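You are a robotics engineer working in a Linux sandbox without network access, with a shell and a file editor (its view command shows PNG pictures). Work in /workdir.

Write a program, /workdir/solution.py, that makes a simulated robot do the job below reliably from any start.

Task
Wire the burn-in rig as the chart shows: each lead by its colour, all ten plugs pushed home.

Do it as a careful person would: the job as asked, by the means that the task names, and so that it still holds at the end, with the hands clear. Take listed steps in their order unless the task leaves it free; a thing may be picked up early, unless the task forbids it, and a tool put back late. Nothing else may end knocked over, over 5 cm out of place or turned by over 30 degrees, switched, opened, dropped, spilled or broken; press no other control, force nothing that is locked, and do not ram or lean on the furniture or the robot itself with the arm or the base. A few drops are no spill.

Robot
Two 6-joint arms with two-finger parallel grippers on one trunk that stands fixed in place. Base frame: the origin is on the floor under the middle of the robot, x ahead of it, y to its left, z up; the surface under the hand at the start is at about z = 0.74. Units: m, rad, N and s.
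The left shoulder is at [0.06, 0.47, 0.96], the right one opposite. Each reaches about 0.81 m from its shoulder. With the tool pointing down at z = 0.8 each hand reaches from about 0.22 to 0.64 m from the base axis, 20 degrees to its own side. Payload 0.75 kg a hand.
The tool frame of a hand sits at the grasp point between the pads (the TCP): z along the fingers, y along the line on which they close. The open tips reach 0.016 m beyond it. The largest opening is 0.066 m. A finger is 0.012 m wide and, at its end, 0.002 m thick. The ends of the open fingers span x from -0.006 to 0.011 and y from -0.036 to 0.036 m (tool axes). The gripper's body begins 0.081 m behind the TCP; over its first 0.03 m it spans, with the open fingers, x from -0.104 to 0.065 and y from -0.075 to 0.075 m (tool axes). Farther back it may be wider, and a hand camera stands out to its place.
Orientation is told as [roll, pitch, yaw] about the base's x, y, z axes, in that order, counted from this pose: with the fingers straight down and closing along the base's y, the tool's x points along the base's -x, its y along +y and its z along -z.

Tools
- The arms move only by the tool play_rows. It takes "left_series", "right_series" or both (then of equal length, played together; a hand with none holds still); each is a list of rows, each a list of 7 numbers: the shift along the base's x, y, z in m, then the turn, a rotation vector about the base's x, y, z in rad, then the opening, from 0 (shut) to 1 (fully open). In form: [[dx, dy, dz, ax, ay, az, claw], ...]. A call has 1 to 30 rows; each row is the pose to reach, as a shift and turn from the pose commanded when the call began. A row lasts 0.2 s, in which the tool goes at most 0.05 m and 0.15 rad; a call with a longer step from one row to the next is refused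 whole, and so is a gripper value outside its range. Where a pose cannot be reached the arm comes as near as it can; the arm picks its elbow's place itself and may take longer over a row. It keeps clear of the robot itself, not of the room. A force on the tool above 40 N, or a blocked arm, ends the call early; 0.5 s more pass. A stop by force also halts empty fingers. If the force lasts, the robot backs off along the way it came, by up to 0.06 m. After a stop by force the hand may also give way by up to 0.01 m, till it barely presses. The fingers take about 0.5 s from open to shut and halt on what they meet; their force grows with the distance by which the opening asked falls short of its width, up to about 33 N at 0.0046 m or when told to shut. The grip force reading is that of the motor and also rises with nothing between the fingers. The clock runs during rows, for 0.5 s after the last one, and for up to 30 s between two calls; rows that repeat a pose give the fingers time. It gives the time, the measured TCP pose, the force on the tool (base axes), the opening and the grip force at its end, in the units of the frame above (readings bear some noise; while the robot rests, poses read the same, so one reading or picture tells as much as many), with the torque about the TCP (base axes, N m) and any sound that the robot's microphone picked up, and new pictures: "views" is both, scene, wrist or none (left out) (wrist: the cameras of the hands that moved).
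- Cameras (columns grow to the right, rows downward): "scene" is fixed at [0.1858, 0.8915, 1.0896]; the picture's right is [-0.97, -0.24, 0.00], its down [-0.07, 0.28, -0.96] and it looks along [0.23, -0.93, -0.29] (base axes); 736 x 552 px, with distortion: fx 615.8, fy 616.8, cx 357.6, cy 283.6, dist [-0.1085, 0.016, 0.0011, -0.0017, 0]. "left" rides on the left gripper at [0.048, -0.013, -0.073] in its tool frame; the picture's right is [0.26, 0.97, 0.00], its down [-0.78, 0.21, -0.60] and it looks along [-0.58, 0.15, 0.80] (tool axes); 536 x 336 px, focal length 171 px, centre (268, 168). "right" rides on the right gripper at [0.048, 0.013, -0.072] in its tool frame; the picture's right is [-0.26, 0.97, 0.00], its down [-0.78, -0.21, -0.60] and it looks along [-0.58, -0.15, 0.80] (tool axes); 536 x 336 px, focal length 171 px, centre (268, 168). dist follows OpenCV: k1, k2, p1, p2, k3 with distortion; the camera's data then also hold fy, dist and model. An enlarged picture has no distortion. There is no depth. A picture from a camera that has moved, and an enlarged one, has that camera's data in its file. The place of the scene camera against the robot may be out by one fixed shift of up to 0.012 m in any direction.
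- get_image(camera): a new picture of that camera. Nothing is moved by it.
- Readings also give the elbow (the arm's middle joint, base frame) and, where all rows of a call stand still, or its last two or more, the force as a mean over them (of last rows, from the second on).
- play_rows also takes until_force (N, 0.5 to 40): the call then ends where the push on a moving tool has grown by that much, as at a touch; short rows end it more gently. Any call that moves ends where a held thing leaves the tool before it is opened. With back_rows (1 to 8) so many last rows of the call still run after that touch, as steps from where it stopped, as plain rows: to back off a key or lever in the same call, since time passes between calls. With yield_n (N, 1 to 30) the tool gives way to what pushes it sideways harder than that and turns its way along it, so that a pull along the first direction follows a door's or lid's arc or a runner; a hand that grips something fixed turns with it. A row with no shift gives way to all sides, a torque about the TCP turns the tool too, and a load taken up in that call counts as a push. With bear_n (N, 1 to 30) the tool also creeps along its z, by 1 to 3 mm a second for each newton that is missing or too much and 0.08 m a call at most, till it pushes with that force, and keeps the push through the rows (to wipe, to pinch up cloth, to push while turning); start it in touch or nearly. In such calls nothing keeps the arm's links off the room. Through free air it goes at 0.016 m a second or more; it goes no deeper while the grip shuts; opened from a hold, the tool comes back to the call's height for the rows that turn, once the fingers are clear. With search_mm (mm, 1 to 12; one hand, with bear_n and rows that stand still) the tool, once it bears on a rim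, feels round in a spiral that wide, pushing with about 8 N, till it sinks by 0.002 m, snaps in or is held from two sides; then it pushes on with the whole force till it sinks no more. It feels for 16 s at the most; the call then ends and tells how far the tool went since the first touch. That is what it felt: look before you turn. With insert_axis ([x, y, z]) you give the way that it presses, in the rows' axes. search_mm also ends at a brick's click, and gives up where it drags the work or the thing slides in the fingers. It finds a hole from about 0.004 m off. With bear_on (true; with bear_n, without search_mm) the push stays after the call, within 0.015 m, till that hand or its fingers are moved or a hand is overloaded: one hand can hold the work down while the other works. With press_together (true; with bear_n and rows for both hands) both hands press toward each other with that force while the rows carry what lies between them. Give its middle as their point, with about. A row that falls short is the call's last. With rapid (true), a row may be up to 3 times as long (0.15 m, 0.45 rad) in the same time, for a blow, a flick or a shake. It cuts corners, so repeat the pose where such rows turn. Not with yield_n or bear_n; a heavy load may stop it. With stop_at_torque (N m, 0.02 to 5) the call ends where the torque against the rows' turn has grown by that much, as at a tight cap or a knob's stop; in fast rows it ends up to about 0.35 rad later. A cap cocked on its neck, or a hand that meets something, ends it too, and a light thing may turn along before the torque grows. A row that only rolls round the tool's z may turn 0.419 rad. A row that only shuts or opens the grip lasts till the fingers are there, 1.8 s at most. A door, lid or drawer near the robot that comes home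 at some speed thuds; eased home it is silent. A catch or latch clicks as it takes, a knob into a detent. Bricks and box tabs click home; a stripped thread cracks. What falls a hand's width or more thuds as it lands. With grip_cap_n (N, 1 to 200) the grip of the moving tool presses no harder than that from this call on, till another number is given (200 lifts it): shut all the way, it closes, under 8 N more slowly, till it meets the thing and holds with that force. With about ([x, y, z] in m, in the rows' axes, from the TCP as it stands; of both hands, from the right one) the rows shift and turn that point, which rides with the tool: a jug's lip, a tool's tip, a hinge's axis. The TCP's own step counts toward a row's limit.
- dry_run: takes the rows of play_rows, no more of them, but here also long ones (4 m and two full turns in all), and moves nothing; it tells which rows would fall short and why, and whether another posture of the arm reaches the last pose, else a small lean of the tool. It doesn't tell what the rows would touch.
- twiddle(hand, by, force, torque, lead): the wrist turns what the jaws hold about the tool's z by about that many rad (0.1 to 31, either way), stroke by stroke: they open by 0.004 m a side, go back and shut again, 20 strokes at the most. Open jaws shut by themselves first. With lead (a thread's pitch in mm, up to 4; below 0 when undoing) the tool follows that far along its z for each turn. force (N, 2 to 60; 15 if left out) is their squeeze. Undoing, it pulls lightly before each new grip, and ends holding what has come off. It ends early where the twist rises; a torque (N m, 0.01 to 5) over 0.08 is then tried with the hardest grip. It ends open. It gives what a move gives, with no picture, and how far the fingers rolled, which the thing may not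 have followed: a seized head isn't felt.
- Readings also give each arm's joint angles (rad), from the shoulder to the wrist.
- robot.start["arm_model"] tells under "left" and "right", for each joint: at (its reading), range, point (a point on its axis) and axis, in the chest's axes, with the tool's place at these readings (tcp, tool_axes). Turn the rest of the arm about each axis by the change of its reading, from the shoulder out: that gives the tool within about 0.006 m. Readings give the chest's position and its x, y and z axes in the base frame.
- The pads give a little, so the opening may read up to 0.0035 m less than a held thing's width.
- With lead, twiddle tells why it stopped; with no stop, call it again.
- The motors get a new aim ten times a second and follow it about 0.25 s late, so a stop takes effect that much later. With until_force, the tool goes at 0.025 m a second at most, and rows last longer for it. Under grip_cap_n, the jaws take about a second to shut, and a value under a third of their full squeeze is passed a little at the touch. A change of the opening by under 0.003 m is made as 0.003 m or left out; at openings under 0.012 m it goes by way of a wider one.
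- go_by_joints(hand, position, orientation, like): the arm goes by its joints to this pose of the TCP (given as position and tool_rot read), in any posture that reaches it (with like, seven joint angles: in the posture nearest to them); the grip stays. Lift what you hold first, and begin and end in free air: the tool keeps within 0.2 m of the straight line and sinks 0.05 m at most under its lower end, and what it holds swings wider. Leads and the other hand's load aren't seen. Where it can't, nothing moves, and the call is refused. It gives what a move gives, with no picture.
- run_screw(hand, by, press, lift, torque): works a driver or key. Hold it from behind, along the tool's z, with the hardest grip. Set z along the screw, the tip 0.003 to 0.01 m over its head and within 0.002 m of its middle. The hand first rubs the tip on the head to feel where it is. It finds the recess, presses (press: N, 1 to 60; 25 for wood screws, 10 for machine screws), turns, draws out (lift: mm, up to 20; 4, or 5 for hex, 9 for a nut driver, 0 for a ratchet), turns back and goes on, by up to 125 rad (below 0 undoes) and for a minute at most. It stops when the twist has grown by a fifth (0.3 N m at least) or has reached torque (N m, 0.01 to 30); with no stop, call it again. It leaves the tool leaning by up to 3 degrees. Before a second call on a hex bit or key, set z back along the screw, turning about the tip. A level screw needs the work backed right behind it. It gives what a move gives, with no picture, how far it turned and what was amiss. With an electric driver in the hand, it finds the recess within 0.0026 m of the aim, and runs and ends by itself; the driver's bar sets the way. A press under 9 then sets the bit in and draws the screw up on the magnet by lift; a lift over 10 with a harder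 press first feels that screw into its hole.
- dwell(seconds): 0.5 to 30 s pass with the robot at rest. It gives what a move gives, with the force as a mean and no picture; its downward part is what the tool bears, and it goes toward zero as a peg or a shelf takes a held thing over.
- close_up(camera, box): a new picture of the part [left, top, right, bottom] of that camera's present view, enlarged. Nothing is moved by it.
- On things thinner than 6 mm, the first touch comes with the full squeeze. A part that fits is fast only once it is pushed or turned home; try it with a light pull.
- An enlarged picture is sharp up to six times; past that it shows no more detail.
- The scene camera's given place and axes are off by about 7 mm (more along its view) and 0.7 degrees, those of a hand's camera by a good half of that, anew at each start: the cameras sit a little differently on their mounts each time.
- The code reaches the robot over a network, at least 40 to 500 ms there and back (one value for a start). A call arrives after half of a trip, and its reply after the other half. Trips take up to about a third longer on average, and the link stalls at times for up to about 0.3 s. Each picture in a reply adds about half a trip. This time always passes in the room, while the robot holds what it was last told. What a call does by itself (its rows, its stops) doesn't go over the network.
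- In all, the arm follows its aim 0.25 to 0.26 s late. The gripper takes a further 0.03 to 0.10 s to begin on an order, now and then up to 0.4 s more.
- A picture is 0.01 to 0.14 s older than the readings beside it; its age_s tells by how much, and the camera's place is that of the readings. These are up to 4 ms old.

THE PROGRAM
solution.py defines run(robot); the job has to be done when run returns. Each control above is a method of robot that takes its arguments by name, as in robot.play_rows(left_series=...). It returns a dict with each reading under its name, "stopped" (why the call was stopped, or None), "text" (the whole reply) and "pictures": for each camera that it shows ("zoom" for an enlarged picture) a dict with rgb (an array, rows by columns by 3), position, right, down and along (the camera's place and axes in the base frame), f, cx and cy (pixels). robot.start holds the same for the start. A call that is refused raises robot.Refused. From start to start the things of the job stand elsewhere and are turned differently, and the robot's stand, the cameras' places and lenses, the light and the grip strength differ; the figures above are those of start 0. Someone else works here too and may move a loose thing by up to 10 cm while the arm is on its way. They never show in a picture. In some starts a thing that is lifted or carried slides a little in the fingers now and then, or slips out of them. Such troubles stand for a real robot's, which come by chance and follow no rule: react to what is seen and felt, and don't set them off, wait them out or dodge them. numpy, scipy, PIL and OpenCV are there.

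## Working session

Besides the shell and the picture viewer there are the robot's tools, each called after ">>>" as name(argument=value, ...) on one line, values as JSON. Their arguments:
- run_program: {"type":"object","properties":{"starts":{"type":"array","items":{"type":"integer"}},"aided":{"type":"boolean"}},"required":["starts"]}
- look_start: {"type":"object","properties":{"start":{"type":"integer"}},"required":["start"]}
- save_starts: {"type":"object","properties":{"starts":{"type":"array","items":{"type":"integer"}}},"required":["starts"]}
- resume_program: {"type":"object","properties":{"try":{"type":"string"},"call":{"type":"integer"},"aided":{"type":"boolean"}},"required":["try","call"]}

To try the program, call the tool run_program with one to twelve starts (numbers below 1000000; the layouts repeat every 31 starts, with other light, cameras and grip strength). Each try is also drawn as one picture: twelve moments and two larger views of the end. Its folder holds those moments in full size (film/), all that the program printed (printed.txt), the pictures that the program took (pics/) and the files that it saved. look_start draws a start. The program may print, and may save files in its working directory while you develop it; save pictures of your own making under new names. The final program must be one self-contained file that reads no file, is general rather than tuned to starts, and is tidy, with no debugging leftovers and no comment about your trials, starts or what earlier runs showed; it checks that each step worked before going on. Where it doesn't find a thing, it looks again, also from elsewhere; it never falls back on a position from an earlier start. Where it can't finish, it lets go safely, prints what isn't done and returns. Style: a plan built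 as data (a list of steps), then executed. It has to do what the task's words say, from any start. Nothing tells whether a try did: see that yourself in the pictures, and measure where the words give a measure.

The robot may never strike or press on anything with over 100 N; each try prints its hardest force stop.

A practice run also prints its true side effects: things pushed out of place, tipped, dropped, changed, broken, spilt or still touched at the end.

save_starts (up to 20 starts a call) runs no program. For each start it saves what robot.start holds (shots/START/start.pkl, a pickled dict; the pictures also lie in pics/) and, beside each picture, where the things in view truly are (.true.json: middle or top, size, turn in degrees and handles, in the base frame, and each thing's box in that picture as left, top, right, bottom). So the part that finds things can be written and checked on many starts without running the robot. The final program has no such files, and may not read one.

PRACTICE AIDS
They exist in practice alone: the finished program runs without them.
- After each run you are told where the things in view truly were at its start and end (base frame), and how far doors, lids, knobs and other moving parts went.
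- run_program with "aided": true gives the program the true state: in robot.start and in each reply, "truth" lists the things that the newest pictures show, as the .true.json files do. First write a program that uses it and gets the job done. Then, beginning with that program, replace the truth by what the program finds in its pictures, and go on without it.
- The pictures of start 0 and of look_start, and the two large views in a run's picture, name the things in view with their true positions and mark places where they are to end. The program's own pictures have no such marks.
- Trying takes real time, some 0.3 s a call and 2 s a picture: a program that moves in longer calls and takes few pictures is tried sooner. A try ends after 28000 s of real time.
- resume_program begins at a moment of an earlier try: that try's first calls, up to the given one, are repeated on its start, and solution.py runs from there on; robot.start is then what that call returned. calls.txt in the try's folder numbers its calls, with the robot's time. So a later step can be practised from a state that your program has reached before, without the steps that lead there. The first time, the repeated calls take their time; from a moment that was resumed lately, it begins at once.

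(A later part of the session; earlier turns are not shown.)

```bash
cd /workdir && cat src/c_arm.py src/d_hand.py
```

```text
from b_rig import *
# ---------------------------------------------------------------- arms

JOINTS = [0, 1, 3, 4, 5, 6]
FULL_GAP = 66 * MM
# What is unknown of an arm: six joint offsets, a shift of its readings, and the seat of its camera.
ARM_SPREAD = np.r_[0.025, 0.012, 0.012, 0.06, 0.04, 0.06, [1.5 * MM] * 3, [6 * MM] * 3, [0.008] * 3]
# The joints' stiffness in N m to the radian, and how far the command may lead the tool before the arm counts as blocked.
STIFFNESS = np.array([74, 200, 200, 25, 47, 15])
LONGEST_LEAD = 92 * MM
SIGHTING_NOISE = np.diag([(0.3 * MM) ** 2] * 3 + [0.002 ** 2] * 3)


def loosened(information, times=1):
    """The information that is left once the noise of a sighting is allowed for."""
    return np.linalg.solve(np.eye(6) + information @ SIGHTING_NOISE * times, information)


def twists(axes, points, pivot):
    """The steps about the pivot that unit turns about these lines make, as columns."""
    return np.c_[np.cross(axes, pivot - points), axes].T


class Arm:
    """One arm.  Its poses are the true ones in the rig's frame, unless they are called read or commanded."""

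    def __init__(self, robot, side):
        self.robot, self.side, self.sign = robot, side, 1 if side == 'left' else -1
        model, chest = robot.start['arm_model'][side], pose(robot.start['chest position'])
        self.axes = unit(np.array(model['axis'], float)[JOINTS])
        self.points = carry(chest, np.array(model['point'])[JOINTS])
        self.zero = np.array(model['at'])[JOINTS]
        self.limits = np.array(model['range'])[JOINTS]
        self.flange = chest @ pose(model['tcp'], Rotation.from_matrix(np.transpose(model['tool_axes'])).as_matrix())
        self.span = np.linalg.norm(self.points[[2, 4]] - self.points[[1, 2]], axis=1).sum()
        self.errors = np.zeros(len(ARM_SPREAD))
        self.base = np.eye(4)
        self.take(robot.start)
        self.command, self.opening = self.read, FULL_GAP
        self.lens = Picture(robot.start['pictures'][side])
        self.stated_seat = inverse(self.read) @ self.lens.stated
        self.table = np.full(3, 150.0)

    def take(self, reply):
        axes = Rotation.from_euler('xyz', reply[self.side + '_tool_rot']).as_matrix() @ tool_axes(0)
        self.read = pose(reply[self.side + '_position'], axes)
        self.joints = np.array(reply[self.side + '_joint angles'])[JOINTS]
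        self.gap = reply[self.side + '_finger_gap']
        self.force = np.array(reply.get(self.side + '_mean force', reply[self.side + '_wrist_force']))
        self.heard_snap = 'snap' in str(reply.get('heard'))
        self.reply = reply

    def chain(self, joints):
        """The joints' axes, points on them, and the tool, in the base frame."""
        frame, axes, points = np.eye(4), [], []
        for axis, point, angle in zip(self.axes, self.points, joints - self.zero):
            axes.append(frame[:3, :3] @ axis)
            points.append(carry(frame, point))
            spin = turn(axis * angle)
            frame = frame @ pose(point - spin @ point, spin)
        return np.array(axes), np.array(points), frame @ self.flange

    def true_tool(self, joints, read):
        correction = self.chain(joints + self.errors[:6])[2] @ inverse(self.chain(joints)[2])
        return self.base @ shifted(correction @ read, self.errors[6:9])

    @property
    def tool(self):
        return self.true_tool(self.joints, self.read)

    @property
    def seat(self):
        return nudged(self.stated_seat, self.errors[9:])

    @property
    def camera(self):
        return self.tool @ self.seat

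    def leashed(self, goal):
        """A goal in the base frame, drawn toward the shoulder as far as keeps the elbow bent."""
        wrist = carry(goal @ inverse(self.flange), self.points[4]) - self.points[1]
        return shifted(goal, -unit(wrist) * max(0, np.linalg.norm(wrist) - self.span + 18 * MM))

    def joints_for(self, target, exact=True):
        """What the joints read when the tool is at the target (or, if not exact, stretched toward it), or None."""
        wanted = shifted(inverse(self.base) @ target, -self.errors[6:9])
        goal = self.leashed(wanted)
        if exact and not np.allclose(goal, wanted):
            return None
        bearing = heading_of(carry(goal @ inverse(self.flange), self.points[4]) - self.points[1])
        joints = self.zero.copy()
        joints[0] += (bearing - heading_of(self.points[4] - self.points[1])) * self.axes[0, 2]
        joints[5] = wrapped(heading_of(goal[:3, 1]) - math.pi / 2 - bearing) * self.sign
        for _ in range(30):
            axes, points, tool = self.chain(joints)
            miss = step_between(tool, goal)
            if abs(miss).max() < 2e-5:
                inside = (joints > self.limits[:, 0] + 0.1) & (joints < self.limits[:, 1] - 0.1)
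                return joints - self.errors[:6] if inside.all() else None
            slopes = twists(axes, points, tool[:3, 3])
            step = np.linalg.solve(slopes.T @ slopes + 1e-5 * np.eye(6), slopes.T @ miss)
            joints += step / max(1.0, abs(step).max() / 0.4)
        return None

    def play(self, commands, rest=1, **options):
        """Run through the commanded poses and stay at the last one for some rows; False if it was stopped."""
        commands = list(commands) + commands[-1:] * rest
        for first in range(0, len(commands), 20):
            part = commands[first:first + 20]
            rows = [[*map(float, step_between(self.command, command)), self.opening / FULL_GAP] for command in part]
            self.take(self.robot.play_rows(**{self.side + '_series': rows}, **options))
            self.command = part[-1]
            if self.reply['stopped'] or any('out of reach' in key for key in self.reply):
                self.command = self.read
                return False
        return True

    def line(self, start, end, pace):
        step = step_between(start, end)
        count = max(1, math.ceil(np.linalg.norm(step[:3]) / pace), math.ceil(np.linalg.norm(step[3:]) / 0.13))
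        return [nudged(start, step * (row + 1) / count) for row in range(count)]

    def travel(self, *targets, rise=0.0, pace=0.04):
        """Rise, then go through the targets on straight lines, turning the way that the joints allow."""
        self.command = nudged(self.command, 0.3 * step_between(self.command, self.read))
        commands, start = self.line(self.command, shifted(self.command, max(0, rise) * Z), pace), self.joints
        for target in targets:
            end = self.joints_for(target, exact=False)
            if end is None:
                return False
            origin, goal = commands[-1][:3, 3], self.chain(end)[2][:3, 3]
            count = 1 + int(abs(end - start).max() / 1.5)
            for part in np.arange(1, count + 1) / count:
                axes = self.chain(start + (end - start) * part)[2][:3, :3]
                commands += self.line(commands[-1], pose(origin + (goal - origin) * part, axes), pace)
            start = end
        return self.play([self.leashed(command) for command in commands], rest=2)

    def shift(self, step, pace=0.02, **options):
        """Move the commanded pose by a step in the rig's frame."""
        change = (np.reshape(step, (2, 3)) @ self.base[:3, :3]).ravel()
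        return self.play(self.line(self.command, nudged(self.command, change), pace), **options)

    def settle(self, target, within=1.0 * MM, tries=4):
        """Correct the command until the soft joints have brought the tool to the target."""
        for _ in range(tries):
            miss = step_between(self.tool, target)
            if np.linalg.norm(miss[:3]) < within and np.linalg.norm(miss[3:]) < within / 0.06:
                return True
            if not self.shift(0.85 * miss):
                return False
        return False

    def push(self, forces, in_line):
        """Push along the rig's x with one force after another while in_line() holds; whether something snapped.

        A plain shift of the command would press mostly sideways, as the arm is far stiffer along itself than across.
        So each joint is strained by its share of the force, with no more side force than the longest lead calls for.
        """
        ahead, across = self.base[0, :3], -self.sign * self.base[1, :3]
        start, command, joints = self.read, self.command, self.joints
        axes, points, tool = self.chain(joints)
        slopes = twists(axes, points, tool[:3, 3])
        trim, advance, snapped = np.zeros(6), np.zeros(3), False
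        for force in forces:
            for side_force in np.arange(0, 20, 0.5):
                wanted = force * ahead + side_force * across
                strain = np.linalg.solve(slopes, slide(advance)) + (slide(wanted) + trim) @ slopes / STIFFNESS
                goal = self.chain(joints + strain)[2] @ inverse(tool) @ command
                if np.linalg.norm(goal[:3, 3] - self.read[:3, 3]) < LONGEST_LEAD:
                    break
            going = self.play(self.line(self.command, goal, 0.012), rest=3)
            moved, snapped = step_between(start, self.read), self.heard_snap
            trace('push', force, side_force, moved / MM, self.force, trim, self.gap / MM, self.reply.get('heard'), str(self.reply['stopped'])[26:70])  # DEV
            if not going:
                return snapped
            advance = ahead * (moved[:3] @ ahead)
            trim += np.r_[0.3 * (wanted + self.force), -4 * moved[3:]]
            if snapped or not in_line():
                break
        self.play(self.line(self.command, shifted(command, advance), 0.015))
        return snapped or self.heard_snap

    def grip(self, gap):
        self.opening = gap
        return self.play([self.command], rest=4)

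    def look(self):
        reply = self.robot.get_image(camera=self.side)
        return Picture(reply['pictures'][self.side])

    def zoom(self, points):
        """An enlarged picture of the part of the wide one that holds the points."""
        lens = self.lens
        pixels = np.clip(lens.pixels(carry(inverse(self.camera), points)), 0, lens.size)
        low, high = pixels.min(0) - 4, pixels.max(0) + 4
        half = lens.size / 2 * np.clip(((high - low) / lens.size).max(), 1 / 6, 1)
        middle = np.clip((low + high) / 2, half, lens.size - half)
        reply = self.robot.close_up(camera=self.side, box=[*map(float, middle - half), *map(float, middle + half)])
        return Picture(reply['pictures']['zoom'])


class Calibration:
    """Where the rig stands and how each arm misreads itself, fitted to all sightings of the rig's print."""

    def __init__(self, arms):
        self.arms, self.sightings = arms, []
        self.values = np.zeros(4 + len(arms) * len(ARM_SPREAD))
        self.prior = np.diag(np.r_[1, 1, 3 * MM, 1, np.tile(ARM_SPREAD, len(arms))] ** -2.0)
        self.pull = np.zeros(len(self.values))
        self.covariance = np.linalg.inv(self.prior)
        self.spread_out()

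    def columns(self, arm):
        return 4 + len(ARM_SPREAD) * self.arms.index(arm) + np.arange(len(ARM_SPREAD))

    def spread_out(self):
        for arm in self.arms:
            arm.base = inverse(pose(self.values[:3] + TABLE * Z, turn(self.values[3] * Z)))
            arm.errors = self.values[self.columns(arm)]

    def place_rig(self, rig):
        self.values[:4] = [*rig[:2, 3], 0, heading_of(rig[:3, 0])]
        self.spread_out()

    def predict(self, arm, joints, read, pivot):
        """The camera's pose, and how it moves about the pivot with each unknown."""
        tool = arm.true_tool(joints, read)
        camera, spin = tool @ arm.seat, arm.base[:3, :3]
        axes, points, _ = arm.chain(joints + arm.errors[:6])
        slopes = np.zeros((6, len(self.values)))
        slopes[:3, :3], slopes[:, 3:4] = -spin, twists(-Z[None], np.zeros(3), pivot)
        slopes[:, self.columns(arm)] = np.c_[
            twists(axes @ spin.T, carry(arm.base, points), pivot), np.r_[spin, np.zeros((3, 3))],
            np.r_[tool[:3, :3], np.zeros((3, 3))], twists(tool[:3, :3].T, camera[:3, 3], pivot)]
        return camera, slopes

    def doubt(self, arm, pivot):
        slopes = self.predict(arm, arm.joints, arm.read, pivot)[1]
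        return slopes @ self.covariance @ slopes.T + SIGHTING_NOISE

    def add_sighting(self, arm, camera, information, pivot):
        self.sightings.append((arm, arm.joints, arm.read, camera, loosened(information), pivot))
        self.refit()

    def add_seat(self, arm, seat, information):
        columns = self.columns(arm)[9:]
        self.prior[np.ix_(columns, columns)] += information
        self.pull[columns] += information @ step_between(arm.stated_seat, seat)
        self.refit()

    def refit(self):
        for _ in range(3):
            normal, push = self.prior.copy(), self.pull - self.prior @ self.values
            for arm, joints, read, seen, information, pivot in self.sightings:
                camera, slopes = self.predict(arm, joints, read, pivot)
                miss = step_between(camera, seen, pivot)
                weight = information / (1 + miss @ information @ miss / 30)
                normal += slopes.T @ weight @ slopes
                push += slopes.T @ weight @ miss
            self.covariance = np.linalg.inv(normal)
            self.values += self.covariance @ push
            self.spread_out()
from c_arm import *
# ---------------------------------------------------------------- the fingers in the picture

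# A finger's outline as its camera sees it: forward edge, tip, rear edge.  Tool axes, y outward from the pad, mm.
FINGER_OUTLINE = np.array([[-23.5, 6.3, -45], [-0.7, -0.2, 16], [9.2, 0.25, 17.4], [17.8, 23.2, -30]])


def finger_edges(gap):
    """Points on both fingers' outlines, their directions, and a point inside the finger for each."""
    points, tangents, cores = [], [], []
    for side in (1, -1):
        corners = (FINGER_OUTLINE * MM + gap / 2 * Y) * [1, side, 1]
        for start, end, count in zip(corners, corners[1:], (24, 6, 24)):
            points.append(start + (end - start) * np.linspace(0.1, 0.9, count)[:, None])
            tangents += [unit(end - start)] * count
            cores += [corners.mean(0)] * count
    return np.concatenate(points), np.array(tangents), np.array(cores)


def finger_lines(picture, seat, gap):
    points, tangents, cores = finger_edges(gap)
    pixels, ahead, inside = (picture.pixels(carry(inverse(seat), p)) for p in (points, points + MM * tangents, cores))
    normals = unit(ahead - pixels)[:, ::-1] * [1, -1]
    return points, pixels, normals * np.sign((normals * (pixels - inside)).sum(1))[:, None]


def measure_fingers(views, seat, reach):
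    for picture, gap in views:
        points, pixels, normals = finger_lines(picture, seat, gap)
        offsets, found = nearest_edges(picture.grey, pixels, normals, max(1.5, reach * picture.focal / 0.08), 25)
        found &= picture.shows(carry(inverse(seat), points), 3)
        yield picture, points[found], normals[found], offsets[found], np.full(found.sum(), 0.3)


def find_seat(views, stated):
    """Where the camera truly sits on the tool, from pictures of the fingers against the table."""
    shifts = np.mgrid[-14:15:2, -14:15:2, -14:15:2].reshape(3, -1).T * MM
    score = np.zeros(len(shifts))
    for picture, gap in views:
        points, _, normals = finger_lines(picture, stated, gap)
        pixels = picture.pixels(carry(inverse(stated), points - shifts[:, None]))
        smooth = cv2.GaussianBlur(picture.grey, (0, 0), 1.5)
        score += np.clip(sample(smooth, pixels + 3 * normals) - sample(smooth, pixels - 3 * normals), 0, 80).sum(1)
    seat = shifted(stated, shifts[np.argmax(score)])
    return fit_camera(seat, seat[:3, 3], np.diag(ARM_SPREAD[9:] ** -2.0),
                      lambda camera, reach: measure_fingers(views, camera, reach), np.array([2.5, 1.5, 1, 0.7]) * MM)


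def finger_bounds(height):
    """A finger's cross-section so far above its tip: front and rear x, and inner and outer y from its pad."""
    return -0.7 * MM - 0.375 * height, 9.2 * MM + 0.2 * height, 0.1 * height, 2 * MM + 0.46 * height


def past_fingers(seat, gap, local):
    """Which of the far points, given in the camera's axes, can be seen past the fingers."""
    x, y, z = carry(seat, unit(local)[:, None] * np.arange(30, 115, 4)[:, None] * MM).T
    height, margin = 16.5 * MM - z, 2.5 * MM
    front, rear, inner, outer = finger_bounds(height)
    y = abs(y) - gap / 2
    return ~((height > -margin) & (x > front - margin) & (x < rear + margin)
             & (y > inner - margin) & (y < outer + margin)).any(0)
```

```bash
cd /workdir && cat src/e_plug.py src/f_find.py src/fb_chart.py
```

```text
from d_hand import *
# ---------------------------------------------------------------- plugs

# How much of each colour there is in a pixel, once the table has been made grey.
TINTS = {'red': (1, -1, 0), 'yellow': (0, 1, -1), 'green': (-1, 1, 0), 'blue': (-1, 0, 1), 'white': (-1, 0, 1)}
PLUG_HEIGHT = 6 * MM
BODY_LENGTH = 28 * MM


def lathed(*rings):
    angles = np.linspace(0, 2 * math.pi, 16, endpoint=False)
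    return np.concatenate([np.c_[np.full(16, x), r * np.cos(angles), r * np.sin(angles)] for x, r in rings]) * MM


def rounded(back, front, half_width, half_height, radius):
    ball = unit(np.mgrid[0:3, 0:3, 0:3].reshape(3, -1).T[1:].astype(float)) * radius
    corner = ball + np.array([(front - back) / 2, half_width, half_height]) - radius
    signs = np.mgrid[-1:2:2, -1:2:2, -1:2:2].reshape(3, -1).T
    return ((corner * signs[:, None]).reshape(-1, 3) + (front + back) / 2 * X) * MM


class Shape:
    """A plug's convex parts.  Its frame lies where the nose leaves the body, with x along the nose."""

    def __init__(self, body, sleeve, nose):
        self.body, self.sleeve, self.nose = body, sleeve, nose
        self.half_width, self.nose_length = body[:, 1].max(), nose[:, 0].max()


FLAT = Shape(rounded(-27.6, 0, 9.8, 5.8, 1.9), lathed((-27.6, 4.3), (-38.5, 2.85)), rounded(-1, 8.5, 7, 2.25, 0.3))
ROUND = Shape(lathed((0, 5.9), (-27, 5.9)), lathed((-27, 5.0), (-38.5, 2.5)), lathed((-1, 2.5), (9, 2.5), (10, 1.0)))


def shape_of(colour):
    return ROUND if colour == 'white' else FLAT


def inside(polygon, pixels, margin):
    polygon = np.asarray(polygon, np.float32)
    return np.array([cv2.pointPolygonTest(polygon, (float(u), float(v)), True) > -margin for u, v in pixels], bool)


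def plug_lines(picture, camera, shape):
    """Points on the outline of the plug's coloured parts, their pixels, and normals that point inward."""
    parts, hulls = [shape.body, shape.sleeve], []
    for part in parts:
        pixels = picture.pixels(carry(inverse(camera), part))
        order = cv2.convexHull(pixels.astype(np.float32), returnPoints=False).ravel()
        hulls.append((part[order], pixels[order]))
    points, normals = [], []
    for (corners, pixels), (_, other) in zip(hulls, hulls[::-1]):
        sides, spans = np.roll(corners, -1, 0) - corners, np.roll(pixels, -1, 0) - pixels
        lengths = np.linalg.norm(sides, axis=1)
        ends = np.cumsum(lengths)
        marks = np.arange(0.5 * MM, ends[-1], 0.8 * MM)
        side = np.searchsorted(ends, marks)
        found = corners[side] + sides[side] * (1 - (ends[side] - marks) / lengths[side])[:, None]
        inward = unit(spans[side])[:, ::-1] * [-1, 1]
        cord = (found[:, 0] < shape.sleeve[:, 0].min() + 0.3 * MM)
        kept = ~cord & ~inside(other, picture.pixels(carry(inverse(camera), found)), 1.5)
        points.append(found[kept])
        normals.append(inward[kept])
    points = np.concatenate(points)
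    return points, picture.pixels(carry(inverse(camera), points)), np.concatenate(normals)


def behind_fingers(picture, seat, gap, local):
    """Which of the points, given in the camera's axes, the fingers hide."""
    hidden, in_tool = np.zeros(len(local), bool), carry(seat, local)
    for side in (1, -1):
        corners = (FINGER_OUTLINE * MM + gap / 2 * Y) * [1, side, 1]
        beyond_pad = [side * p[..., 1] - gap / 2 - 0.106 * (16 * MM - p[..., 2]) for p in (in_tool, seat[:3, 3])]
        covered = inside(picture.pixels(carry(inverse(seat), corners)), picture.pixels(local), 0.004 * picture.focal)
        hidden |= covered & ((beyond_pad[0] > 0.3 * MM) | (beyond_pad[1] > 0))
    return hidden


def fit_plug(picture, tint, shape, camera, doubt, hidden):
    """The camera's pose in the plug's frame, the information in it, and the share of the outline that agrees.

    The doubt is taken about the middle of the plug's body.
    """
    pivot, image = -BODY_LENGTH / 2 * X, cv2.GaussianBlur(picture.rgb @ np.float32(tint), (0, 0), 0.8)
    scale = picture.focal / np.linalg.norm(camera[:3, 3] - pivot)

    def outline(camera):
        points, pixels, normals = plug_lines(picture, camera, shape)
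        local = carry(inverse(camera), points)
        kept = picture.shows(local, 3) & ~hidden(local)
        return points[kept], pixels[kept], normals[kept]

    points, _, normals = outline(camera)
    if len(points) < 25:
        return camera, np.zeros((6, 6)), 0.0
    full = max(12.0, 0.4 * np.percentile(image, 99.7))

    def agreement(pixels, blur, normals=normals):
        smooth = cv2.GaussianBlur(image, (0, 0), blur)
        rise = sample(smooth, pixels + 2 * blur * normals) - sample(smooth, pixels - 2 * blur * normals)
        return np.clip(rise / full, -1, 1).mean(1)

    def measure(camera, reach):
        points, pixels, normals = outline(camera)
        if len(points):
            offsets, found = nearest_edges(image, pixels, normals, max(1.5, reach * scale), 0.12 * full)
            yield picture, points[found], normals[found], offsets[found], np.full(found.sum(), 0.5)

    guess = likely_poses(picture, camera, pivot, doubt, points, max(0.8, 0.8 * MM * scale), agreement, 1)[0]
    camera, information, agreeing = fit_camera(camera, pivot, np.linalg.inv(doubt), measure,
                                               np.array([3, 2, 1.3, 0.8, 0.5, 0.4]) * MM, guess)
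    return camera, information, agreeing / max(25, len(outline(camera)[0]))
from e_plug import *
# ---------------------------------------------------------------- finding plugs and cords

# The part of the table that is searched, in the rig's frame: x and y of its far left corner, rows and columns.
MAP_CORNER, MAP_SIZE = np.array([0.16, 0.72, 0]), (560, 1360)


def cells(points):
    """Columns and rows of the table's map, which has one cell to the millimetre."""
    return (MAP_CORNER - np.asarray(points))[..., [1, 0]] / MM


def on_map(picture, camera, height):
    return flattened(picture, camera, MAP_CORNER + height * Z, -MM * Y, -MM * X, MAP_SIZE[::-1])


def table_colour(picture, camera):
    """The bare table's colour in a picture, or None if it shows too little of it."""
    points = np.mgrid[-0.26:-0.01:40j, -0.6:0.7:200j, 0:1].reshape(3, -1).T
    local = carry(inverse(camera), points)
    pixels = picture.pixels(local[picture.shows(local)])
    if len(pixels) < 20:
        return None
    colours = sample(picture.rgb, pixels[None])[0]
    red, green, blue = colours.T
    beige = colours[(red > 1.02 * blue) & (green > blue) & (red < 1.6 * blue) & (green > 50)]
    return np.median(beige, 0) if len(beige) >= 10 else None


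def colour_maps(image):
    """For each lead's colour, how surely a pixel has it; the image is scaled so that the table reads 1."""
    red, green, blue = cv2.split(image / (image.sum(2, keepdims=True) + np.float32(0.25)))
    maps = {'red': (red - np.maximum(green, blue) - 0.06) / 0.1,
            'yellow': np.minimum(np.minimum(red, green) - blue - 0.06, 0.22 - red + green) / 0.1,
            'green': np.minimum((green - red - 0.06) / 0.08, (green - blue) / 0.04),
            'blue': (blue - np.maximum(red, green) - 0.09) / 0.08,
            'white': np.minimum((image[..., 2] - image[..., 0] - 0.04) / 0.12, (image[..., 0] - 0.6) / 0.25)}
    return {colour: np.clip(value, 0, 1) for colour, value in maps.items()}


def stencil(shape):
    """Points, in mm from the body's middle, where a plug has its colour (body, cord) and where it has not."""
    half = shape.half_width / MM

    def grid(xs, ys):
        return np.array([(x, y) for x in xs for y in ys], float)

    along = np.linspace(-11, 11, 6)
    return (grid(along, np.linspace(2.5 - half, half - 2.5, 4)), grid(np.linspace(-17, -29, 5), [0]),
            np.r_[grid(along, [-half - 4, half + 4]), grid([-24, -28], [-7, 7])],
            grid([19, 21], [-5, 0, 5]) if shape is FLAT else np.r_[grid([19, 22], [-5.5, 5.5]), grid([28, 31], [0])])


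def plug_spots(strength, seen, shape):
    """Where a colour's map looks like a plug from above: score, column and row of its body, and heading."""
    smooth = cv2.GaussianBlur(strength, (0, 0), 0.6 * shape.half_width / MM)
    peaks = np.argwhere((smooth > 0.55) & (smooth >= cv2.dilate(smooth, np.ones((9, 9)))))[:, ::-1]
    headings = np.radians(np.arange(0, 360, 6))
    ahead = -np.c_[np.sin(headings), np.cos(headings)]
    axes = np.stack([ahead, ahead[:, ::-1] * [1, -1]], 1)
    shifts = np.mgrid[-10:11:2, -2:3:2].reshape(2, -1).T
    spots = []
    for peak in peaks[np.argsort(-smooth[peaks[:, 1], peaks[:, 0]])][:40]:
        middles = peak + shifts @ axes
        body, cord, flanks, front = (
            sample(strength, (middles[:, :, None] + (points @ axes)[:, None]).reshape(-1, len(points), 2)).mean(1)
            for points in stencil(shape))
        score = 0.5 * body + 0.2 * cord + 0.3 * np.minimum(body, cord) - 0.8 * flanks - 0.4 * front
        best = np.argmax(score)
        middle, way = middles.reshape(-1, 2)[best], best // len(shifts)
        if score[best] > 0.6 and sample(seen.astype(np.uint8), [middle + np.outer([-30, 30], ahead[way])]).all():
            spots.append((score[best], middle, headings[way]))
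    kept = []
    for spot in sorted(spots, key=lambda spot: -spot[0]):
        if all(np.linalg.norm(spot[1] - other[1]) > 15 for other in kept):
            kept.append(spot)
    return kept[:4]


def over_rig(points, margin=0.0):
    return (points[..., 0] > -margin) & (abs(points[..., 1] - np.mean(RIG_ENDS)) < np.ptp(RIG_ENDS) / 2 + margin)


def map_points(height):
    rows, columns = np.indices(MAP_SIZE, np.float32) * np.float32(MM)
    return np.stack([MAP_CORNER[0] - rows, MAP_CORNER[1] - columns, np.full(MAP_SIZE, height)], -1)


UNDER_RIG = over_rig(map_points(0), -1 * MM)
ON_COLOUR_BAR = (abs(map_points(0) - [0.058, 0, 0]) < [0.014, 0.1, 1]).all(2)
DOCK_TOPS = UNDER_RIG & (abs(abs(map_points(0)[..., 1]) - 0.23) < 0.11)


class Plug:
    def __init__(self, colour, frame, share):
        self.colour, self.shape, self.frame, self.share = colour, shape_of(colour), frame, share
        self.middle = carry(frame, -BODY_LENGTH / 2 * X)
        self.level = pose(frame[:3, 3], turn(heading_of(frame[:3, 0]) * Z))
        self.on_box = self.middle[2] > 0.045


def fit_lying_plug(picture, camera, table, hidden, colour, guess, slack):
    """The plug that lies about at the guessed frame; the slack is how far off its height and tilt may be."""
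    shape = shape_of(colour)
    doubt = np.diag(np.r_[3 * MM, 3 * MM, slack * MM, 0.03 * slack if shape is FLAT else 0.001, 0.02 * slack, 0.1] ** 2)
    seen_from, _, share = fit_plug(picture, np.array(TINTS[colour]) * 150 / table, shape, inverse(guess) @ camera,
                                   doubt, hidden)
    return Plug(colour, camera @ inverse(seen_from), share)


def find_plugs(picture, camera, table, hidden, colours, level=0.0, slack=0.5):
    """The plugs that lie on the table, or at the level of the boxes' tops on these; the colours' maps; their extent."""
    image, seen = on_map(picture, camera, level + PLUG_HEIGHT)
    maps, plugs = colour_maps(image / table), []
    for colour, strength in maps.items():
        strength *= ~UNDER_RIG if not level else DOCK_TOPS if colour == 'white' else UNDER_RIG & ~ON_COLOUR_BAR
    for colour in colours:
        for score, (column, row), heading in plug_spots(maps[colour], seen, shape_of(colour)):
            axes = turn(heading * Z)
            middle = MAP_CORNER + [-row * MM, -column * MM, level + PLUG_HEIGHT]
            plug = fit_lying_plug(picture, camera, table, hidden, colour,
                                  pose(middle + axes[:, 0] * BODY_LENGTH / 2, axes), slack)
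            trace('spot', colour, score, plug.share, plug.frame[:3, 3] / MM, math.degrees(heading))  # DEV
            plug.share = (plug.share + score) / 2
            if plug.share > 0.78:
                plugs.append(plug)
    return plugs, maps, seen
from f_find import *
# ---------------------------------------------------------------- the chart

# Where the labels' print lies: across in lengths of a line from its left end, and down in rows from the line.
LABEL_MIDDLES = (-0.36, 1.365)
LABEL_FACE = np.stack(np.meshgrid(np.linspace(-0.34, 0.34, 230), np.linspace(-0.44, 0.12, 52)), -1)


def word_pattern(ink):
    """The inked part of an image at a standard size, scaled so that patterns can be compared by their product."""
    left, top, width, height = cv2.boundingRect(np.uint8(ink > 0.5))
    pattern = cv2.GaussianBlur(cv2.resize(ink[top:top + height, left:left + width], (64, 24)), (0, 0), 1.2).ravel()
    return unit(pattern - pattern.mean())


def printed(word):
    ink, right = np.zeros((110, 110 * len(word) + 60), np.float32), 5
    for letter in word:
        loops = glyph(letter, 0, 0, 100)
        cv2.fillPoly(ink, [np.int32(loop * [1, -1] + [right - loops[0][:, 0].min(), 55]) for loop in loops], 1)
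        right += np.ptp(loops[0][:, 0]) + 13
    return word_pattern(ink)


def read_label(face):
    """The socket that a label names, or None."""
    low, high = np.percentile(face, [25, 97])
    ink = np.clip((face - low) / max(high - low, 20), 0, 1)
    columns = np.flatnonzero((ink > 0.5).sum(0) > 2)
    if len(columns) < 60:
        return None
    space = np.argmax(np.diff(columns))
    words = [word_pattern(ink[:, first:last + 1]) for first, last in (columns[[0, space]], columns[[space + 1, -1]])]
    likeness = {name: np.array([printed(word) @ seen for word, seen in zip(name.split(), words)]) for name in SOCKETS}
    second, best = sorted(likeness, key=lambda name: likeness[name].sum())[-2:]
    trace('label', best, tuple(likeness[best]), second, tuple(likeness[second]))  # DEV
    return best if likeness[best].min() > 0.6 and (likeness[best] - likeness[second]).sum() > 0.08 else None


def drawn_lines(strength):
    """The left and right ends of the largest long patches in a colour's map."""
    _, marks, stats, _ = cv2.connectedComponentsWithStats(np.uint8(strength > 0.5))
    areas = stats[1:, cv2.CC_STAT_AREA]
    for mark in [index + 1 for index in np.argsort(-areas)[:4] if areas[index] > 100]:
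        pixels = np.argwhere(marks == mark)[:, ::-1].astype(float)
        middle = pixels.mean(0)
        normal, way = np.linalg.eigh(np.cov(pixels.T))[1].T
        way = way * np.sign(way[0])
        along, across = (pixels - middle) @ way, (pixels - middle) @ normal
        core = along[abs(across) < 1.5]
        if len(core) and 5 * np.ptp(across) < np.ptp(core) < 12 * np.ptp(across):
            yield middle + np.outer([core.min() - 0.5, core.max() + 0.5], way)


def chart_labels(picture):
    """The sockets that the chart names in a hand's picture, as {(colour, end of its line): socket}.

    The chart is straightened by its coloured lines.  The white one, which is hard to see, takes the row they leave.
    """
    image = np.ascontiguousarray(picture.rgb[::-1, ::-1])
    palest, brightness, best = image.min(2), image.max(2), {}
    maps = colour_maps(image / np.median(image[palest >= np.percentile(palest, 90)], 0))
    choices = [[(colour, ends) for ends in drawn_lines(maps[colour])] for colour in TINTS if colour != 'white']
    for lines, gap in itertools.product(itertools.product(*choices), range(len(TINTS))):
        colours, ends = zip(*sorted(lines, key=lambda line: line[1][:, 1].sum()))
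        grid = np.array([(end, row) for row in range(len(TINTS)) if row != gap for end in (0, 1)], float)
        warp = cv2.findHomography(grid, np.concatenate(ends))[0]
        if warp is None or abs(cv2.perspectiveTransform(grid[None], warp) - np.concatenate(ends)).max() > 2:
            continue
        labels = {}
        for (row, colour), end in itertools.product(enumerate(colours[:gap] + ('white',) + colours[gap:]), (0, 1)):
            pixels = cv2.perspectiveTransform(LABEL_FACE + [LABEL_MIDDLES[end], row], warp)
            if ((pixels > 0) & (pixels < picture.size)).all():
                labels[colour, end] = read_label(sample(brightness, pixels))
        best = max(best, {key: name for key, name in labels.items() if name}, key=len)
    return best
```

```bash
cd /workdir && cat src/g_plan.py src/z_run.py tools/rec.py tools/wrap.py tools/build.py tools/rd.py tools/pic.py tools/pics.py tools/mkexp.py
```

```text
from fb_chart import *
# ---------------------------------------------------------------- choosing grips and places

TOE, HEEL = FINGER_OUTLINE[1:3] * [MM, 0, MM]
STAND_FRONT, STAND_TOP, SHOULDER_RADIUS = 0.178, 0.836, 0.108
# Balls, as x, y, z and radius in the tool's frame, that the robot keeps clear of its own body, and their mirror images.
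HAND_BALLS = np.array([[x, side * y, z, radius] for side in (1, -1) for x, y, z, radius in (
    (2, 33, -24, 26), (-14, 52, -39, 13), (25, 15, -85, 42), (0, 48, -90, 35), (-91, 0, -104, 20))]) * MM
SEATED = np.array([-2.0, 0, 1.0]) * MM


def seated_frame(socket):
    return pose(socket_place(socket) + SEATED)


def corners(low, high, counts=(2, 2, 2)):
    return np.stack(np.meshgrid(*map(np.linspace, low, high, counts)), -1).reshape(-1, 3)


def hand_points(arm, gap):
    """Points on the fingers, the gripper's body and the camera, in the tool's frame."""
    heights = np.array([0, 8, 16, 26, 36, 46, 58, 72]) * MM
    front, rear, _, outer = finger_bounds(heights)
    fingers = [np.c_[x, side * (gap / 2 + outer), 16.5 * MM - heights]
               for x in (front, (front + rear) / 2, rear) for side in (1, -1)]
    return np.concatenate([*fingers, corners([-0.104, -0.075, -0.14], [0.065, 0.075, -0.081], (5, 5, 2)),
                           arm.seat[:3, 3] + corners([-0.015] * 3, [0.015] * 3)])


def clearance(arm, tool, gap, sockets):
    """How far the hand is from the boxes, the plugs in these sockets, and the robot's own stand."""
    points = carry(tool, hand_points(arm, gap))
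    boxes = [([0, RIG_ENDS[0], -1], [0.2, RIG_ENDS[1], RIG_TOP + 2 * MM])]
    boxes += [(socket_place(name) - [0.045, 0.01, 0.006], socket_place(name) + [0, 0.01, 0.007]) for name in sockets]
    distances = [np.maximum(low - points, points - high).max(1) for low, high in boxes]
    x, y, z = carry(inverse(arm.base) @ tool, HAND_BALLS[:, :3]).T
    from_shoulder = np.hypot(x - arm.points[1, 0], abs(y) - abs(arm.points[1, 1]))
    from_body = [np.linalg.norm(np.maximum(0, beyond), axis=0) - HAND_BALLS[:, 3] for beyond in (
        (x - STAND_FRONT, z - STAND_TOP), (from_shoulder - SHOULDER_RADIUS, abs(z - 0.9) - 0.1))]
    return min(np.min(distances), np.min(from_body))


def at_ease(arm, tool):
    """Whether the arm reaches the pose with room to spare and without a straight wrist."""
    joints = arm.joints_for(tool)
    return joints is not None and joints[4] > 0.2 and abs(joints[3]) < 1.6


class Grip:
    """A way to take a lying plug: the tool's pose in the plug's frame with the finger tips on the table."""

    def __init__(self, arm, width, margin, back, lean, flip, roll, direct, cost):
        axes = turn(roll * X) @ tool_axes(flip, lean)
        toe, heel = axes @ TOE, axes @ HEEL
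        self.arm, self.width, self.opening, self.back, self.direct, self.cost = arm, width, width + margin, back, direct, cost
        self.kind = (arm.side, back, flip, direct)
        self.info = (arm.side, 'direct' if direct else 'relay', back / MM, lean, flip, roll, margin / MM)  # DEV
        rise = (self.opening / 2 + 2 * MM) * abs(math.sin(roll)) - min(toe[2], heel[2])
        self.frame = pose([-back, 0, rise - PLUG_HEIGHT] - (toe + heel) / 2 * [1, 1, 0], axes)


def grips(arms, shape, relays=True):
    """Grips that can put the plug in straight away, and those that can only move it to a better place."""
    body = 2 * shape.half_width
    for arm, (margin, tight) in itertools.product(arms, ((12 * MM, 0), (7 * MM, 1.5))):
        for back, lean in itertools.product((14 * MM, 11 * MM, 19 * MM), (0.45, 0.55, 0.35, 0.62, 0.27)):
            yield Grip(arm, body, margin, back, lean, 0, 0, True, tight + 8 * abs(lean - 0.44) + 300 * abs(back - 14 * MM))
        for flip, lean in itertools.product((0, math.pi) * relays, (0.0, 0.2, 0.4)):
            cost = 8 + tight + flip / 4 + lean
            for back, roll in itertools.product((14 * MM, 7 * MM, 21 * MM), (0, 0.11, -0.11, 0.22, -0.22)):
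                yield Grip(arm, body, margin, back, lean, flip, roll, False, cost + 10 * abs(roll) + 100 * abs(back - 14 * MM))
            for back, roll in itertools.product((38 * MM, 50 * MM), (0, 0.25, -0.25, 0.43, -0.43)):
                yield Grip(arm, 6 * MM, margin, back, lean, flip, roll, False, cost + 3 * abs(roll) + 110 * back)


def covered(clutter, frame, low, high):
    """How many square millimetres of an oblong in the frame hold something."""
    points = np.mgrid[low[0]:high[0]:MM, low[1]:high[1]:MM, 0:1].reshape(3, -1).T
    return float(sample(clutter, cells(carry(frame, points))[None]).sum())


def crowding(clutter, frame, grip):
    """How much of other leads lies where the fingers come down and close, from 0 to 1."""
    half = grip.opening / 2 + 3 * MM
    return min(1.0, covered(clutter, frame, (-grip.back - 7 * MM, -half), (-grip.back + 7 * MM, half)) / 30)


def can_insert(arm, frame, gap, socket, taken):
    """Whether a hand whose pose in the plug's frame is this one can push it into the socket."""
    tool = seated_frame(socket) @ frame
    return (clearance(arm, tool, gap, taken) > 1 * MM
            and at_ease(arm, shifted(tool, 5 * MM * X)) and at_ease(arm, shifted(tool, -45 * MM * X)))


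def best_grip(choices, frame, socket, clutter, taken, failed=()):
    """The cheapest of the grips that the arm can make on a plug at this frame, and its cost; or None."""
    rated = []
    for grip in choices:
        room = clearance(grip.arm, frame @ grip.frame, grip.opening, taken)
        if room > -1 * MM:
            rated.append((grip.cost + 12 * crowding(clutter, frame, grip) + 1500 * max(0, 5 * MM - room)
                          + 5 * failed.count(grip.kind), grip))
    for cost, grip in sorted(rated, key=lambda pair: pair[0]):
        if at_ease(grip.arm, frame @ grip.frame) and (
                not grip.direct or can_insert(grip.arm, grip.frame, grip.width + 9 * MM, socket, taken)):
            return grip, cost
    return None, math.inf


def best_place(arms, plug, grip, socket, clutter, taken, anchor, tether):
    """A clear place where the plug can be laid with this grip and from which it can go into the socket, or None.

    It lies no farther than the tether from the anchor, the lead's other end.
    """
    direct = [choice for choice in grips(arms, plug.shape, relays=False) if choice.cost < 1.6
              and can_insert(choice.arm, choice.frame, choice.width + 9 * MM, socket, taken)]
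    crowd = cv2.blur(clutter, (31, 31)) + cv2.blur(clutter, (61, 61))
    heading, rated = heading_of(plug.frame[:3, 0]), []
    for middle in np.mgrid[-0.24:-0.06:0.012, -0.45:0.55:0.015, PLUG_HEIGHT:1].reshape(3, -1).T:
        cost = 60 * float(sample(crowd, cells(middle)[None, None])[0, 0]) + 12 * np.linalg.norm(middle - plug.middle)
        cost += 100 * max(0, np.linalg.norm(middle - anchor) - tether) + 4 * abs(middle[1] - socket_place(socket)[1])
        cost += 30 * (np.linalg.norm(middle - plug.middle) < 0.03)
        rated += [(cost + 1.5 * abs(wrapped(way - heading)), middle, way) for way in np.radians([0, 45, -45, 90, -90])]
    for cost, middle, way in sorted(rated, key=lambda entry: entry[0])[:2500]:
        axes = turn(way * Z)
        frame = pose(middle + axes[:, 0] * BODY_LENGTH / 2, axes)
        if (at_ease(grip.arm, frame @ grip.frame)
                and clearance(grip.arm, frame @ grip.frame, grip.opening, taken) > 10 * MM
                and any(all(at_ease(choice.arm, frame @ slip @ choice.frame)
                            and clearance(choice.arm, frame @ slip @ choice.frame, choice.opening, taken) > 8 * MM
                            for slip in (pose(axes=turn(0.25 * Z)), pose(axes=turn(-0.25 * Z))))
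                        for choice in direct)):
            return frame
    return None


def wiring_order(chart, plugs):
    """The (colour, socket, plug's place) to work through, so that no plug gets buried and no lead dragged."""
    jobs = []
    for colour, sockets in chart.items():
        sockets = sorted(sockets, key=SOCKETS.get)
        places = sorted((plug.middle for plug in plugs if plug.colour == colour), key=lambda place: place[1])
        if len(places) < len(sockets):
            nearest = min(sockets, key=lambda name: min([abs(socket_place(name)[1] - p[1]) for p in places], default=0))
            places = [places[0] if places and name == nearest else None for name in sockets]
        jobs += [(colour, socket, place) for socket, place in zip(sockets, places)]

    def cost(job):
        colour, socket, place = job
        if place is None:
            return 1000
        mouth, others = socket_place(socket), [other for other in jobs if other is not job and other[2] is not None]
        buried = sum(p[0] > -0.11 and abs(p[1] - mouth[1]) < 0.055 for _, _, p in others)
        drag = sum(max(0, np.linalg.norm(mouth - p) - np.linalg.norm(place - p)) for c, _, p in others if c == colour)
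        return 10 * buried + 100 * drag - 20 * place[0]

    order = []
    while jobs:
        order.append(jobs.pop(int(np.argmin([cost(job) for job in jobs]))))
    return order
from h_job import *
# ---------------------------------------------------------------- the plan

Step = collections.namedtuple('Step', 'text action arguments vital')


def preparing_steps(job):
    steps = [Step(f'move the {arm.side} arm aside', job.park, (arm,), True) for arm in job.arms]
    for arm in job.arms:
        steps += [Step(f'find the {arm.side} camera on its hand', job.find_camera, (arm,), True),
                  Step(f'find the rig with the {arm.side} hand', job.find_rig, (arm,), True),
                  Step(f'look over the {arm.side} half of the table', job.survey, (arm,), True)]
    return steps + [Step('read the chart', job.read_chart, (job.arms[1],), True),
                    Step('find all plugs', job.complete_survey, (), False)]


def wiring_steps(job):
    """Put in the plugs that are not home, then look at every socket."""
    steps = [Step(f'plug the {colour} lead into {socket}', job.plug_in, (colour, socket, place), False)
             for colour, socket, place in job.open_work()]
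    colours = {socket: colour for colour, sockets in job.chart.items() for socket in sockets}
    return steps + [Step(f'see the {colours[socket]} plug home in {socket}', job.check, (colours[socket], socket), False)
                    for socket in SOCKETS]


def leaving_steps(job):
    return [Step(f'clear the {arm.side} hand', job.withdraw, (arm,), False) for arm in job.arms]


def execute(robot, steps):
    """Carry out the steps, up to the first vital one that fails; the texts of those that failed."""
    failures = []
    for step in steps:
        try:
            done = step.action(*step.arguments)
        except robot.Refused as refusal:
            print(f'Refused while trying to {step.text}: {refusal}')
            return failures + [step.text]
        if not done:
            trace('FAILED', step.text)  # DEV
            failures.append(step.text)
            if step.vital:
                break
    return failures


def run(robot):
    robot = Recorder(robot)  # DEV
    job = Job(robot)
    robot.job = job  # DEV
    failures = execute(robot, preparing_steps(job))
    for _ in range(3 if job.chart else 0):
        failures = execute(robot, wiring_steps(job))
        if not failures:
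            break
    failures += execute(robot, leaving_steps(job))
    for text in failures:
        print('Not done:', text)
    print(f'{len(job.seated)} of {len(SOCKETS)} plugs are home.')
import pickle
np.set_printoptions(precision=1, suppress=True, linewidth=250)
class Recorder:
    def __init__(s, robot):
        global trace
        Recorder.last = s
        s.robot, s.log, s.Refused, s.lines, s.job, s.time, s.pics = robot, [], robot.Refused, [], None, 0, 0
        s.start = robot.start; s.keep('start', {}, robot.start); trace = s.note
    def keep(s, name, kw, o):
        o = dict(o); s.time = o.get('time', s.time)
        if o.get('pictures'):
            o['pictures'] = {k: dict(v, rgb=cv2.imencode('.png', np.asarray(v['rgb']), [cv2.IMWRITE_PNG_COMPRESSION, 1])[1]) for k, v in o['pictures'].items()}
            if s.job and 'camera' in kw and kw['camera'] != 'scene':
                a = s.job.arms[kw['camera'] == 'right']; o['state'] = dict(camera=a.camera, seat=a.seat, tool=a.tool, gap=a.gap, table=a.table, base=a.base)
        s.log.append((name, kw, o))
        if o.get('pictures'): s.pics = len(s.log) - 1
        if o.get('stopped') and 'search_mm' not in kw and not ('until_force' in kw and 'as was asked;' in o['stopped']): s.note('STOP', o['stopped'])
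        if o.get('heard') and 'search_mm' not in kw: s.note('HEARD', o['heard'])
        if 'out of reach' in o.get('text', ''): s.note('REACH', [l for l in o['text'].split('\n') if 'out of reach' in l])
    def note(s, *a):
        def f(v):
            if isinstance(v, (float, np.floating)): return '%.2f' % v
            if isinstance(v, (tuple, list)): return '(' + ' '.join(map(f, v)) + ')'
            return ' '.join(str(v).split())
        s.lines.append('%4.0f #%d ' % (s.time, s.pics) + ' '.join(map(f, a)))
    def __getattr__(s, name):
        def call(**kw):
            o = getattr(s.robot, name)(**kw); s.keep(name, kw, o); return o
        return call
    def save(s):
        pickle.dump(s.log, open('log.pkl', 'wb')); open('trace.txt', 'w').write('\n'.join(s.lines) + '\n')
_run = run
def run(robot):
    try: _run(robot)
    finally: Recorder.last.save()
import sys,re,glob
# usage: build.py out file...
out=sys.argv[1]; parts=[]
for f in sys.argv[2:]:
    t=open(f).read(); t=re.sub(r'^from [a-z]{1,2}_\w+ import \*\n','',t,flags=re.M); parts.append(t.strip('\n'))
open(out,'w').write('\n\n\n'.join(parts)+'\n')
import sys,pickle,glob,os; sys.path[:0]=['/workdir/src','/workdir/tools']
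import cv2,numpy as np
from mont import mont
np.set_printoptions(precision=2, suppress=True, linewidth=200)
def rundir(r): return r if os.path.isdir(str(r)) else ("/workdir/runs/%03d_start%s"%(int(r.split(":")[0]),r.split(":")[1]) if ":" in str(r) else glob.glob(f"/workdir/runs/{int(r):03d}_*")[0])
def load(r,decode=True):
    L=pickle.load(open(rundir(r)+'/log.pkl','rb'))
    if decode:
      for n,k,o in L:
        for v in (o.get('pictures') or {}).values(): v['rgb']=cv2.imdecode(v['rgb'],1)
    return L
class Fake:
    def __init__(s,start): s.start=start
def bgr(p,scale=1):
    im=np.clip(p.rgb[...,::-1],0,255).astype(np.uint8).copy()
    return im if scale==1 else cv2.resize(im,None,fx=scale,fy=scale,interpolation=cv2.INTER_CUBIC)
def dots(im,px,col=(0,0,255),scale=1,r=0):
    for u in np.asarray(px).reshape(-1,2):
        if np.abs(u).max()<5000: cv2.circle(im,tuple(int(v) for v in (u+.5)*scale),r,col,-1)
    return im
def up(im): return cv2.rotate(im,cv2.ROTATE_180)
def shots(L,Arm,Picture):
    """stations: dict(tag, side, reply, pics)"""
    out=[];tag=None;last=L[0][2]
    for n,k,o in L[1:]:
        if n=='note': tag=k; continue
        if 'left_position' in o: last=o
        for c,v in (o.get('pictures') or {}).items():
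            if c=='scene': continue
            side=k.get('camera',c)
            if out and out[-1]['side']==side and out[-1]['mv'] is mv: out[-1]['pics'].append(Picture(v))
            else: out.append(dict(tag=tag,side=side,reply=last,pics=[Picture(v)],mv=mv))
        if n not in('get_image','close_up'): mv=o
    return out
# usage: pic.py run:start idx idx ...   (pictures upright, with their log numbers)
from rd import *
L=load(sys.argv[1],False); ims=[]
for i in map(int,sys.argv[2:]):
    for v in L[i][2]['pictures'].values():
        im=up(cv2.imdecode(v['rgb'],1)[...,::-1].copy()); im=cv2.resize(im,(536,336)); cv2.putText(im,str(i),(4,20),0,0.7,(0,0,255),2); ims.append(im)
n=min(3,len(ims)); ims+=[np.zeros_like(ims[0])]*(-len(ims)%n)
cv2.imwrite('/workdir/v/t.png',np.vstack([np.hstack(ims[i:i+n]) for i in range(0,len(ims),n)]))
# usage: pics.py run:start:idx,idx ...
from rd import *
ims=[]
for arg in sys.argv[1:]:
    r,s,idx=arg.split(':'); L=load(f'{r}:{s}',False); T=open(rundir(f'{r}:{s}')+'/trace.txt').read().split('\n')
    for i in map(int,idx.split(',')):
        for v in (L[i][2].get('pictures') or {}).values():
            im=up(cv2.imdecode(v['rgb'],1)[...,::-1].copy()); im=cv2.resize(im,(402,252),interpolation=cv2.INTER_AREA); cv2.putText(im,f'{s}:{i}',(4,20),0,0.6,(0,0,255),2); ims.append(im)
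        for l in T:
            if f'#{i} ' in l and any(w in l for w in ('spot','GRIP','TRY','held')): print(s,l[:130])
n=min(4,len(ims)); ims+=[np.zeros_like(ims[0])]*(-len(ims)%n)
cv2.imwrite('/workdir/v/t.png',np.vstack([np.hstack(ims[i:i+n]) for i in range(0,len(ims),n)]))
# usage: mkexp.py run:start call side body.py  -> solution.py that resumes with an Arm
from rd import *
from c_arm import *
import subprocess
r,call,side,body=sys.argv[1:5]; call=int(call); L=load(r,False); st=dict(L[0][2]); st['pictures']={k:dict(v,rgb=cv2.imdecode(v['rgb'],1)) for k,v in st['pictures'].items()}
a=Arm(Fake(st),side)
for n,k,o in L[1:call+1]:
    if n=='play_rows' and side+'_series' in k:
        a.take(o); a.command=a.read if o['stopped'] else nudged(a.command,np.array(k[side+'_series'][-1][:6]))
    if 'state' in o and k['camera']==side: state=o['state']
print('cmd-read',step_between(a.read,a.command)*1000)
head=f'''
from numpy import array, float32
def make(robot):
    class R: pass
    r=R(); r.start=dict(robot.start, arm_model={st['arm_model']!r}); r.start['chest position']={list(st['chest position'])!r}
    r.start['pictures']={{'{side}':dict(rgb=np.zeros((336,536,3)),f=171,cx=268,cy=168,position=[0,0,0],right=[1,0,0],down=[0,1,0],along=[0,0,1])}}
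    a=Arm(r,'{side}'); a.robot=robot; a.command=nudged(a.read,np.array({list(map(float,step_between(a.read,a.command)))})); a.opening=0
    a.base=np.array({state['base'].tolist()})
    return a
'''
open('/tmp/head.py','w').write(head)
subprocess.run(['python','/workdir/tools/build.py','/workdir/solution.py']+sorted(glob.glob('/workdir/src/[a-c]_*.py'))+['/tmp/head.py',body])
```

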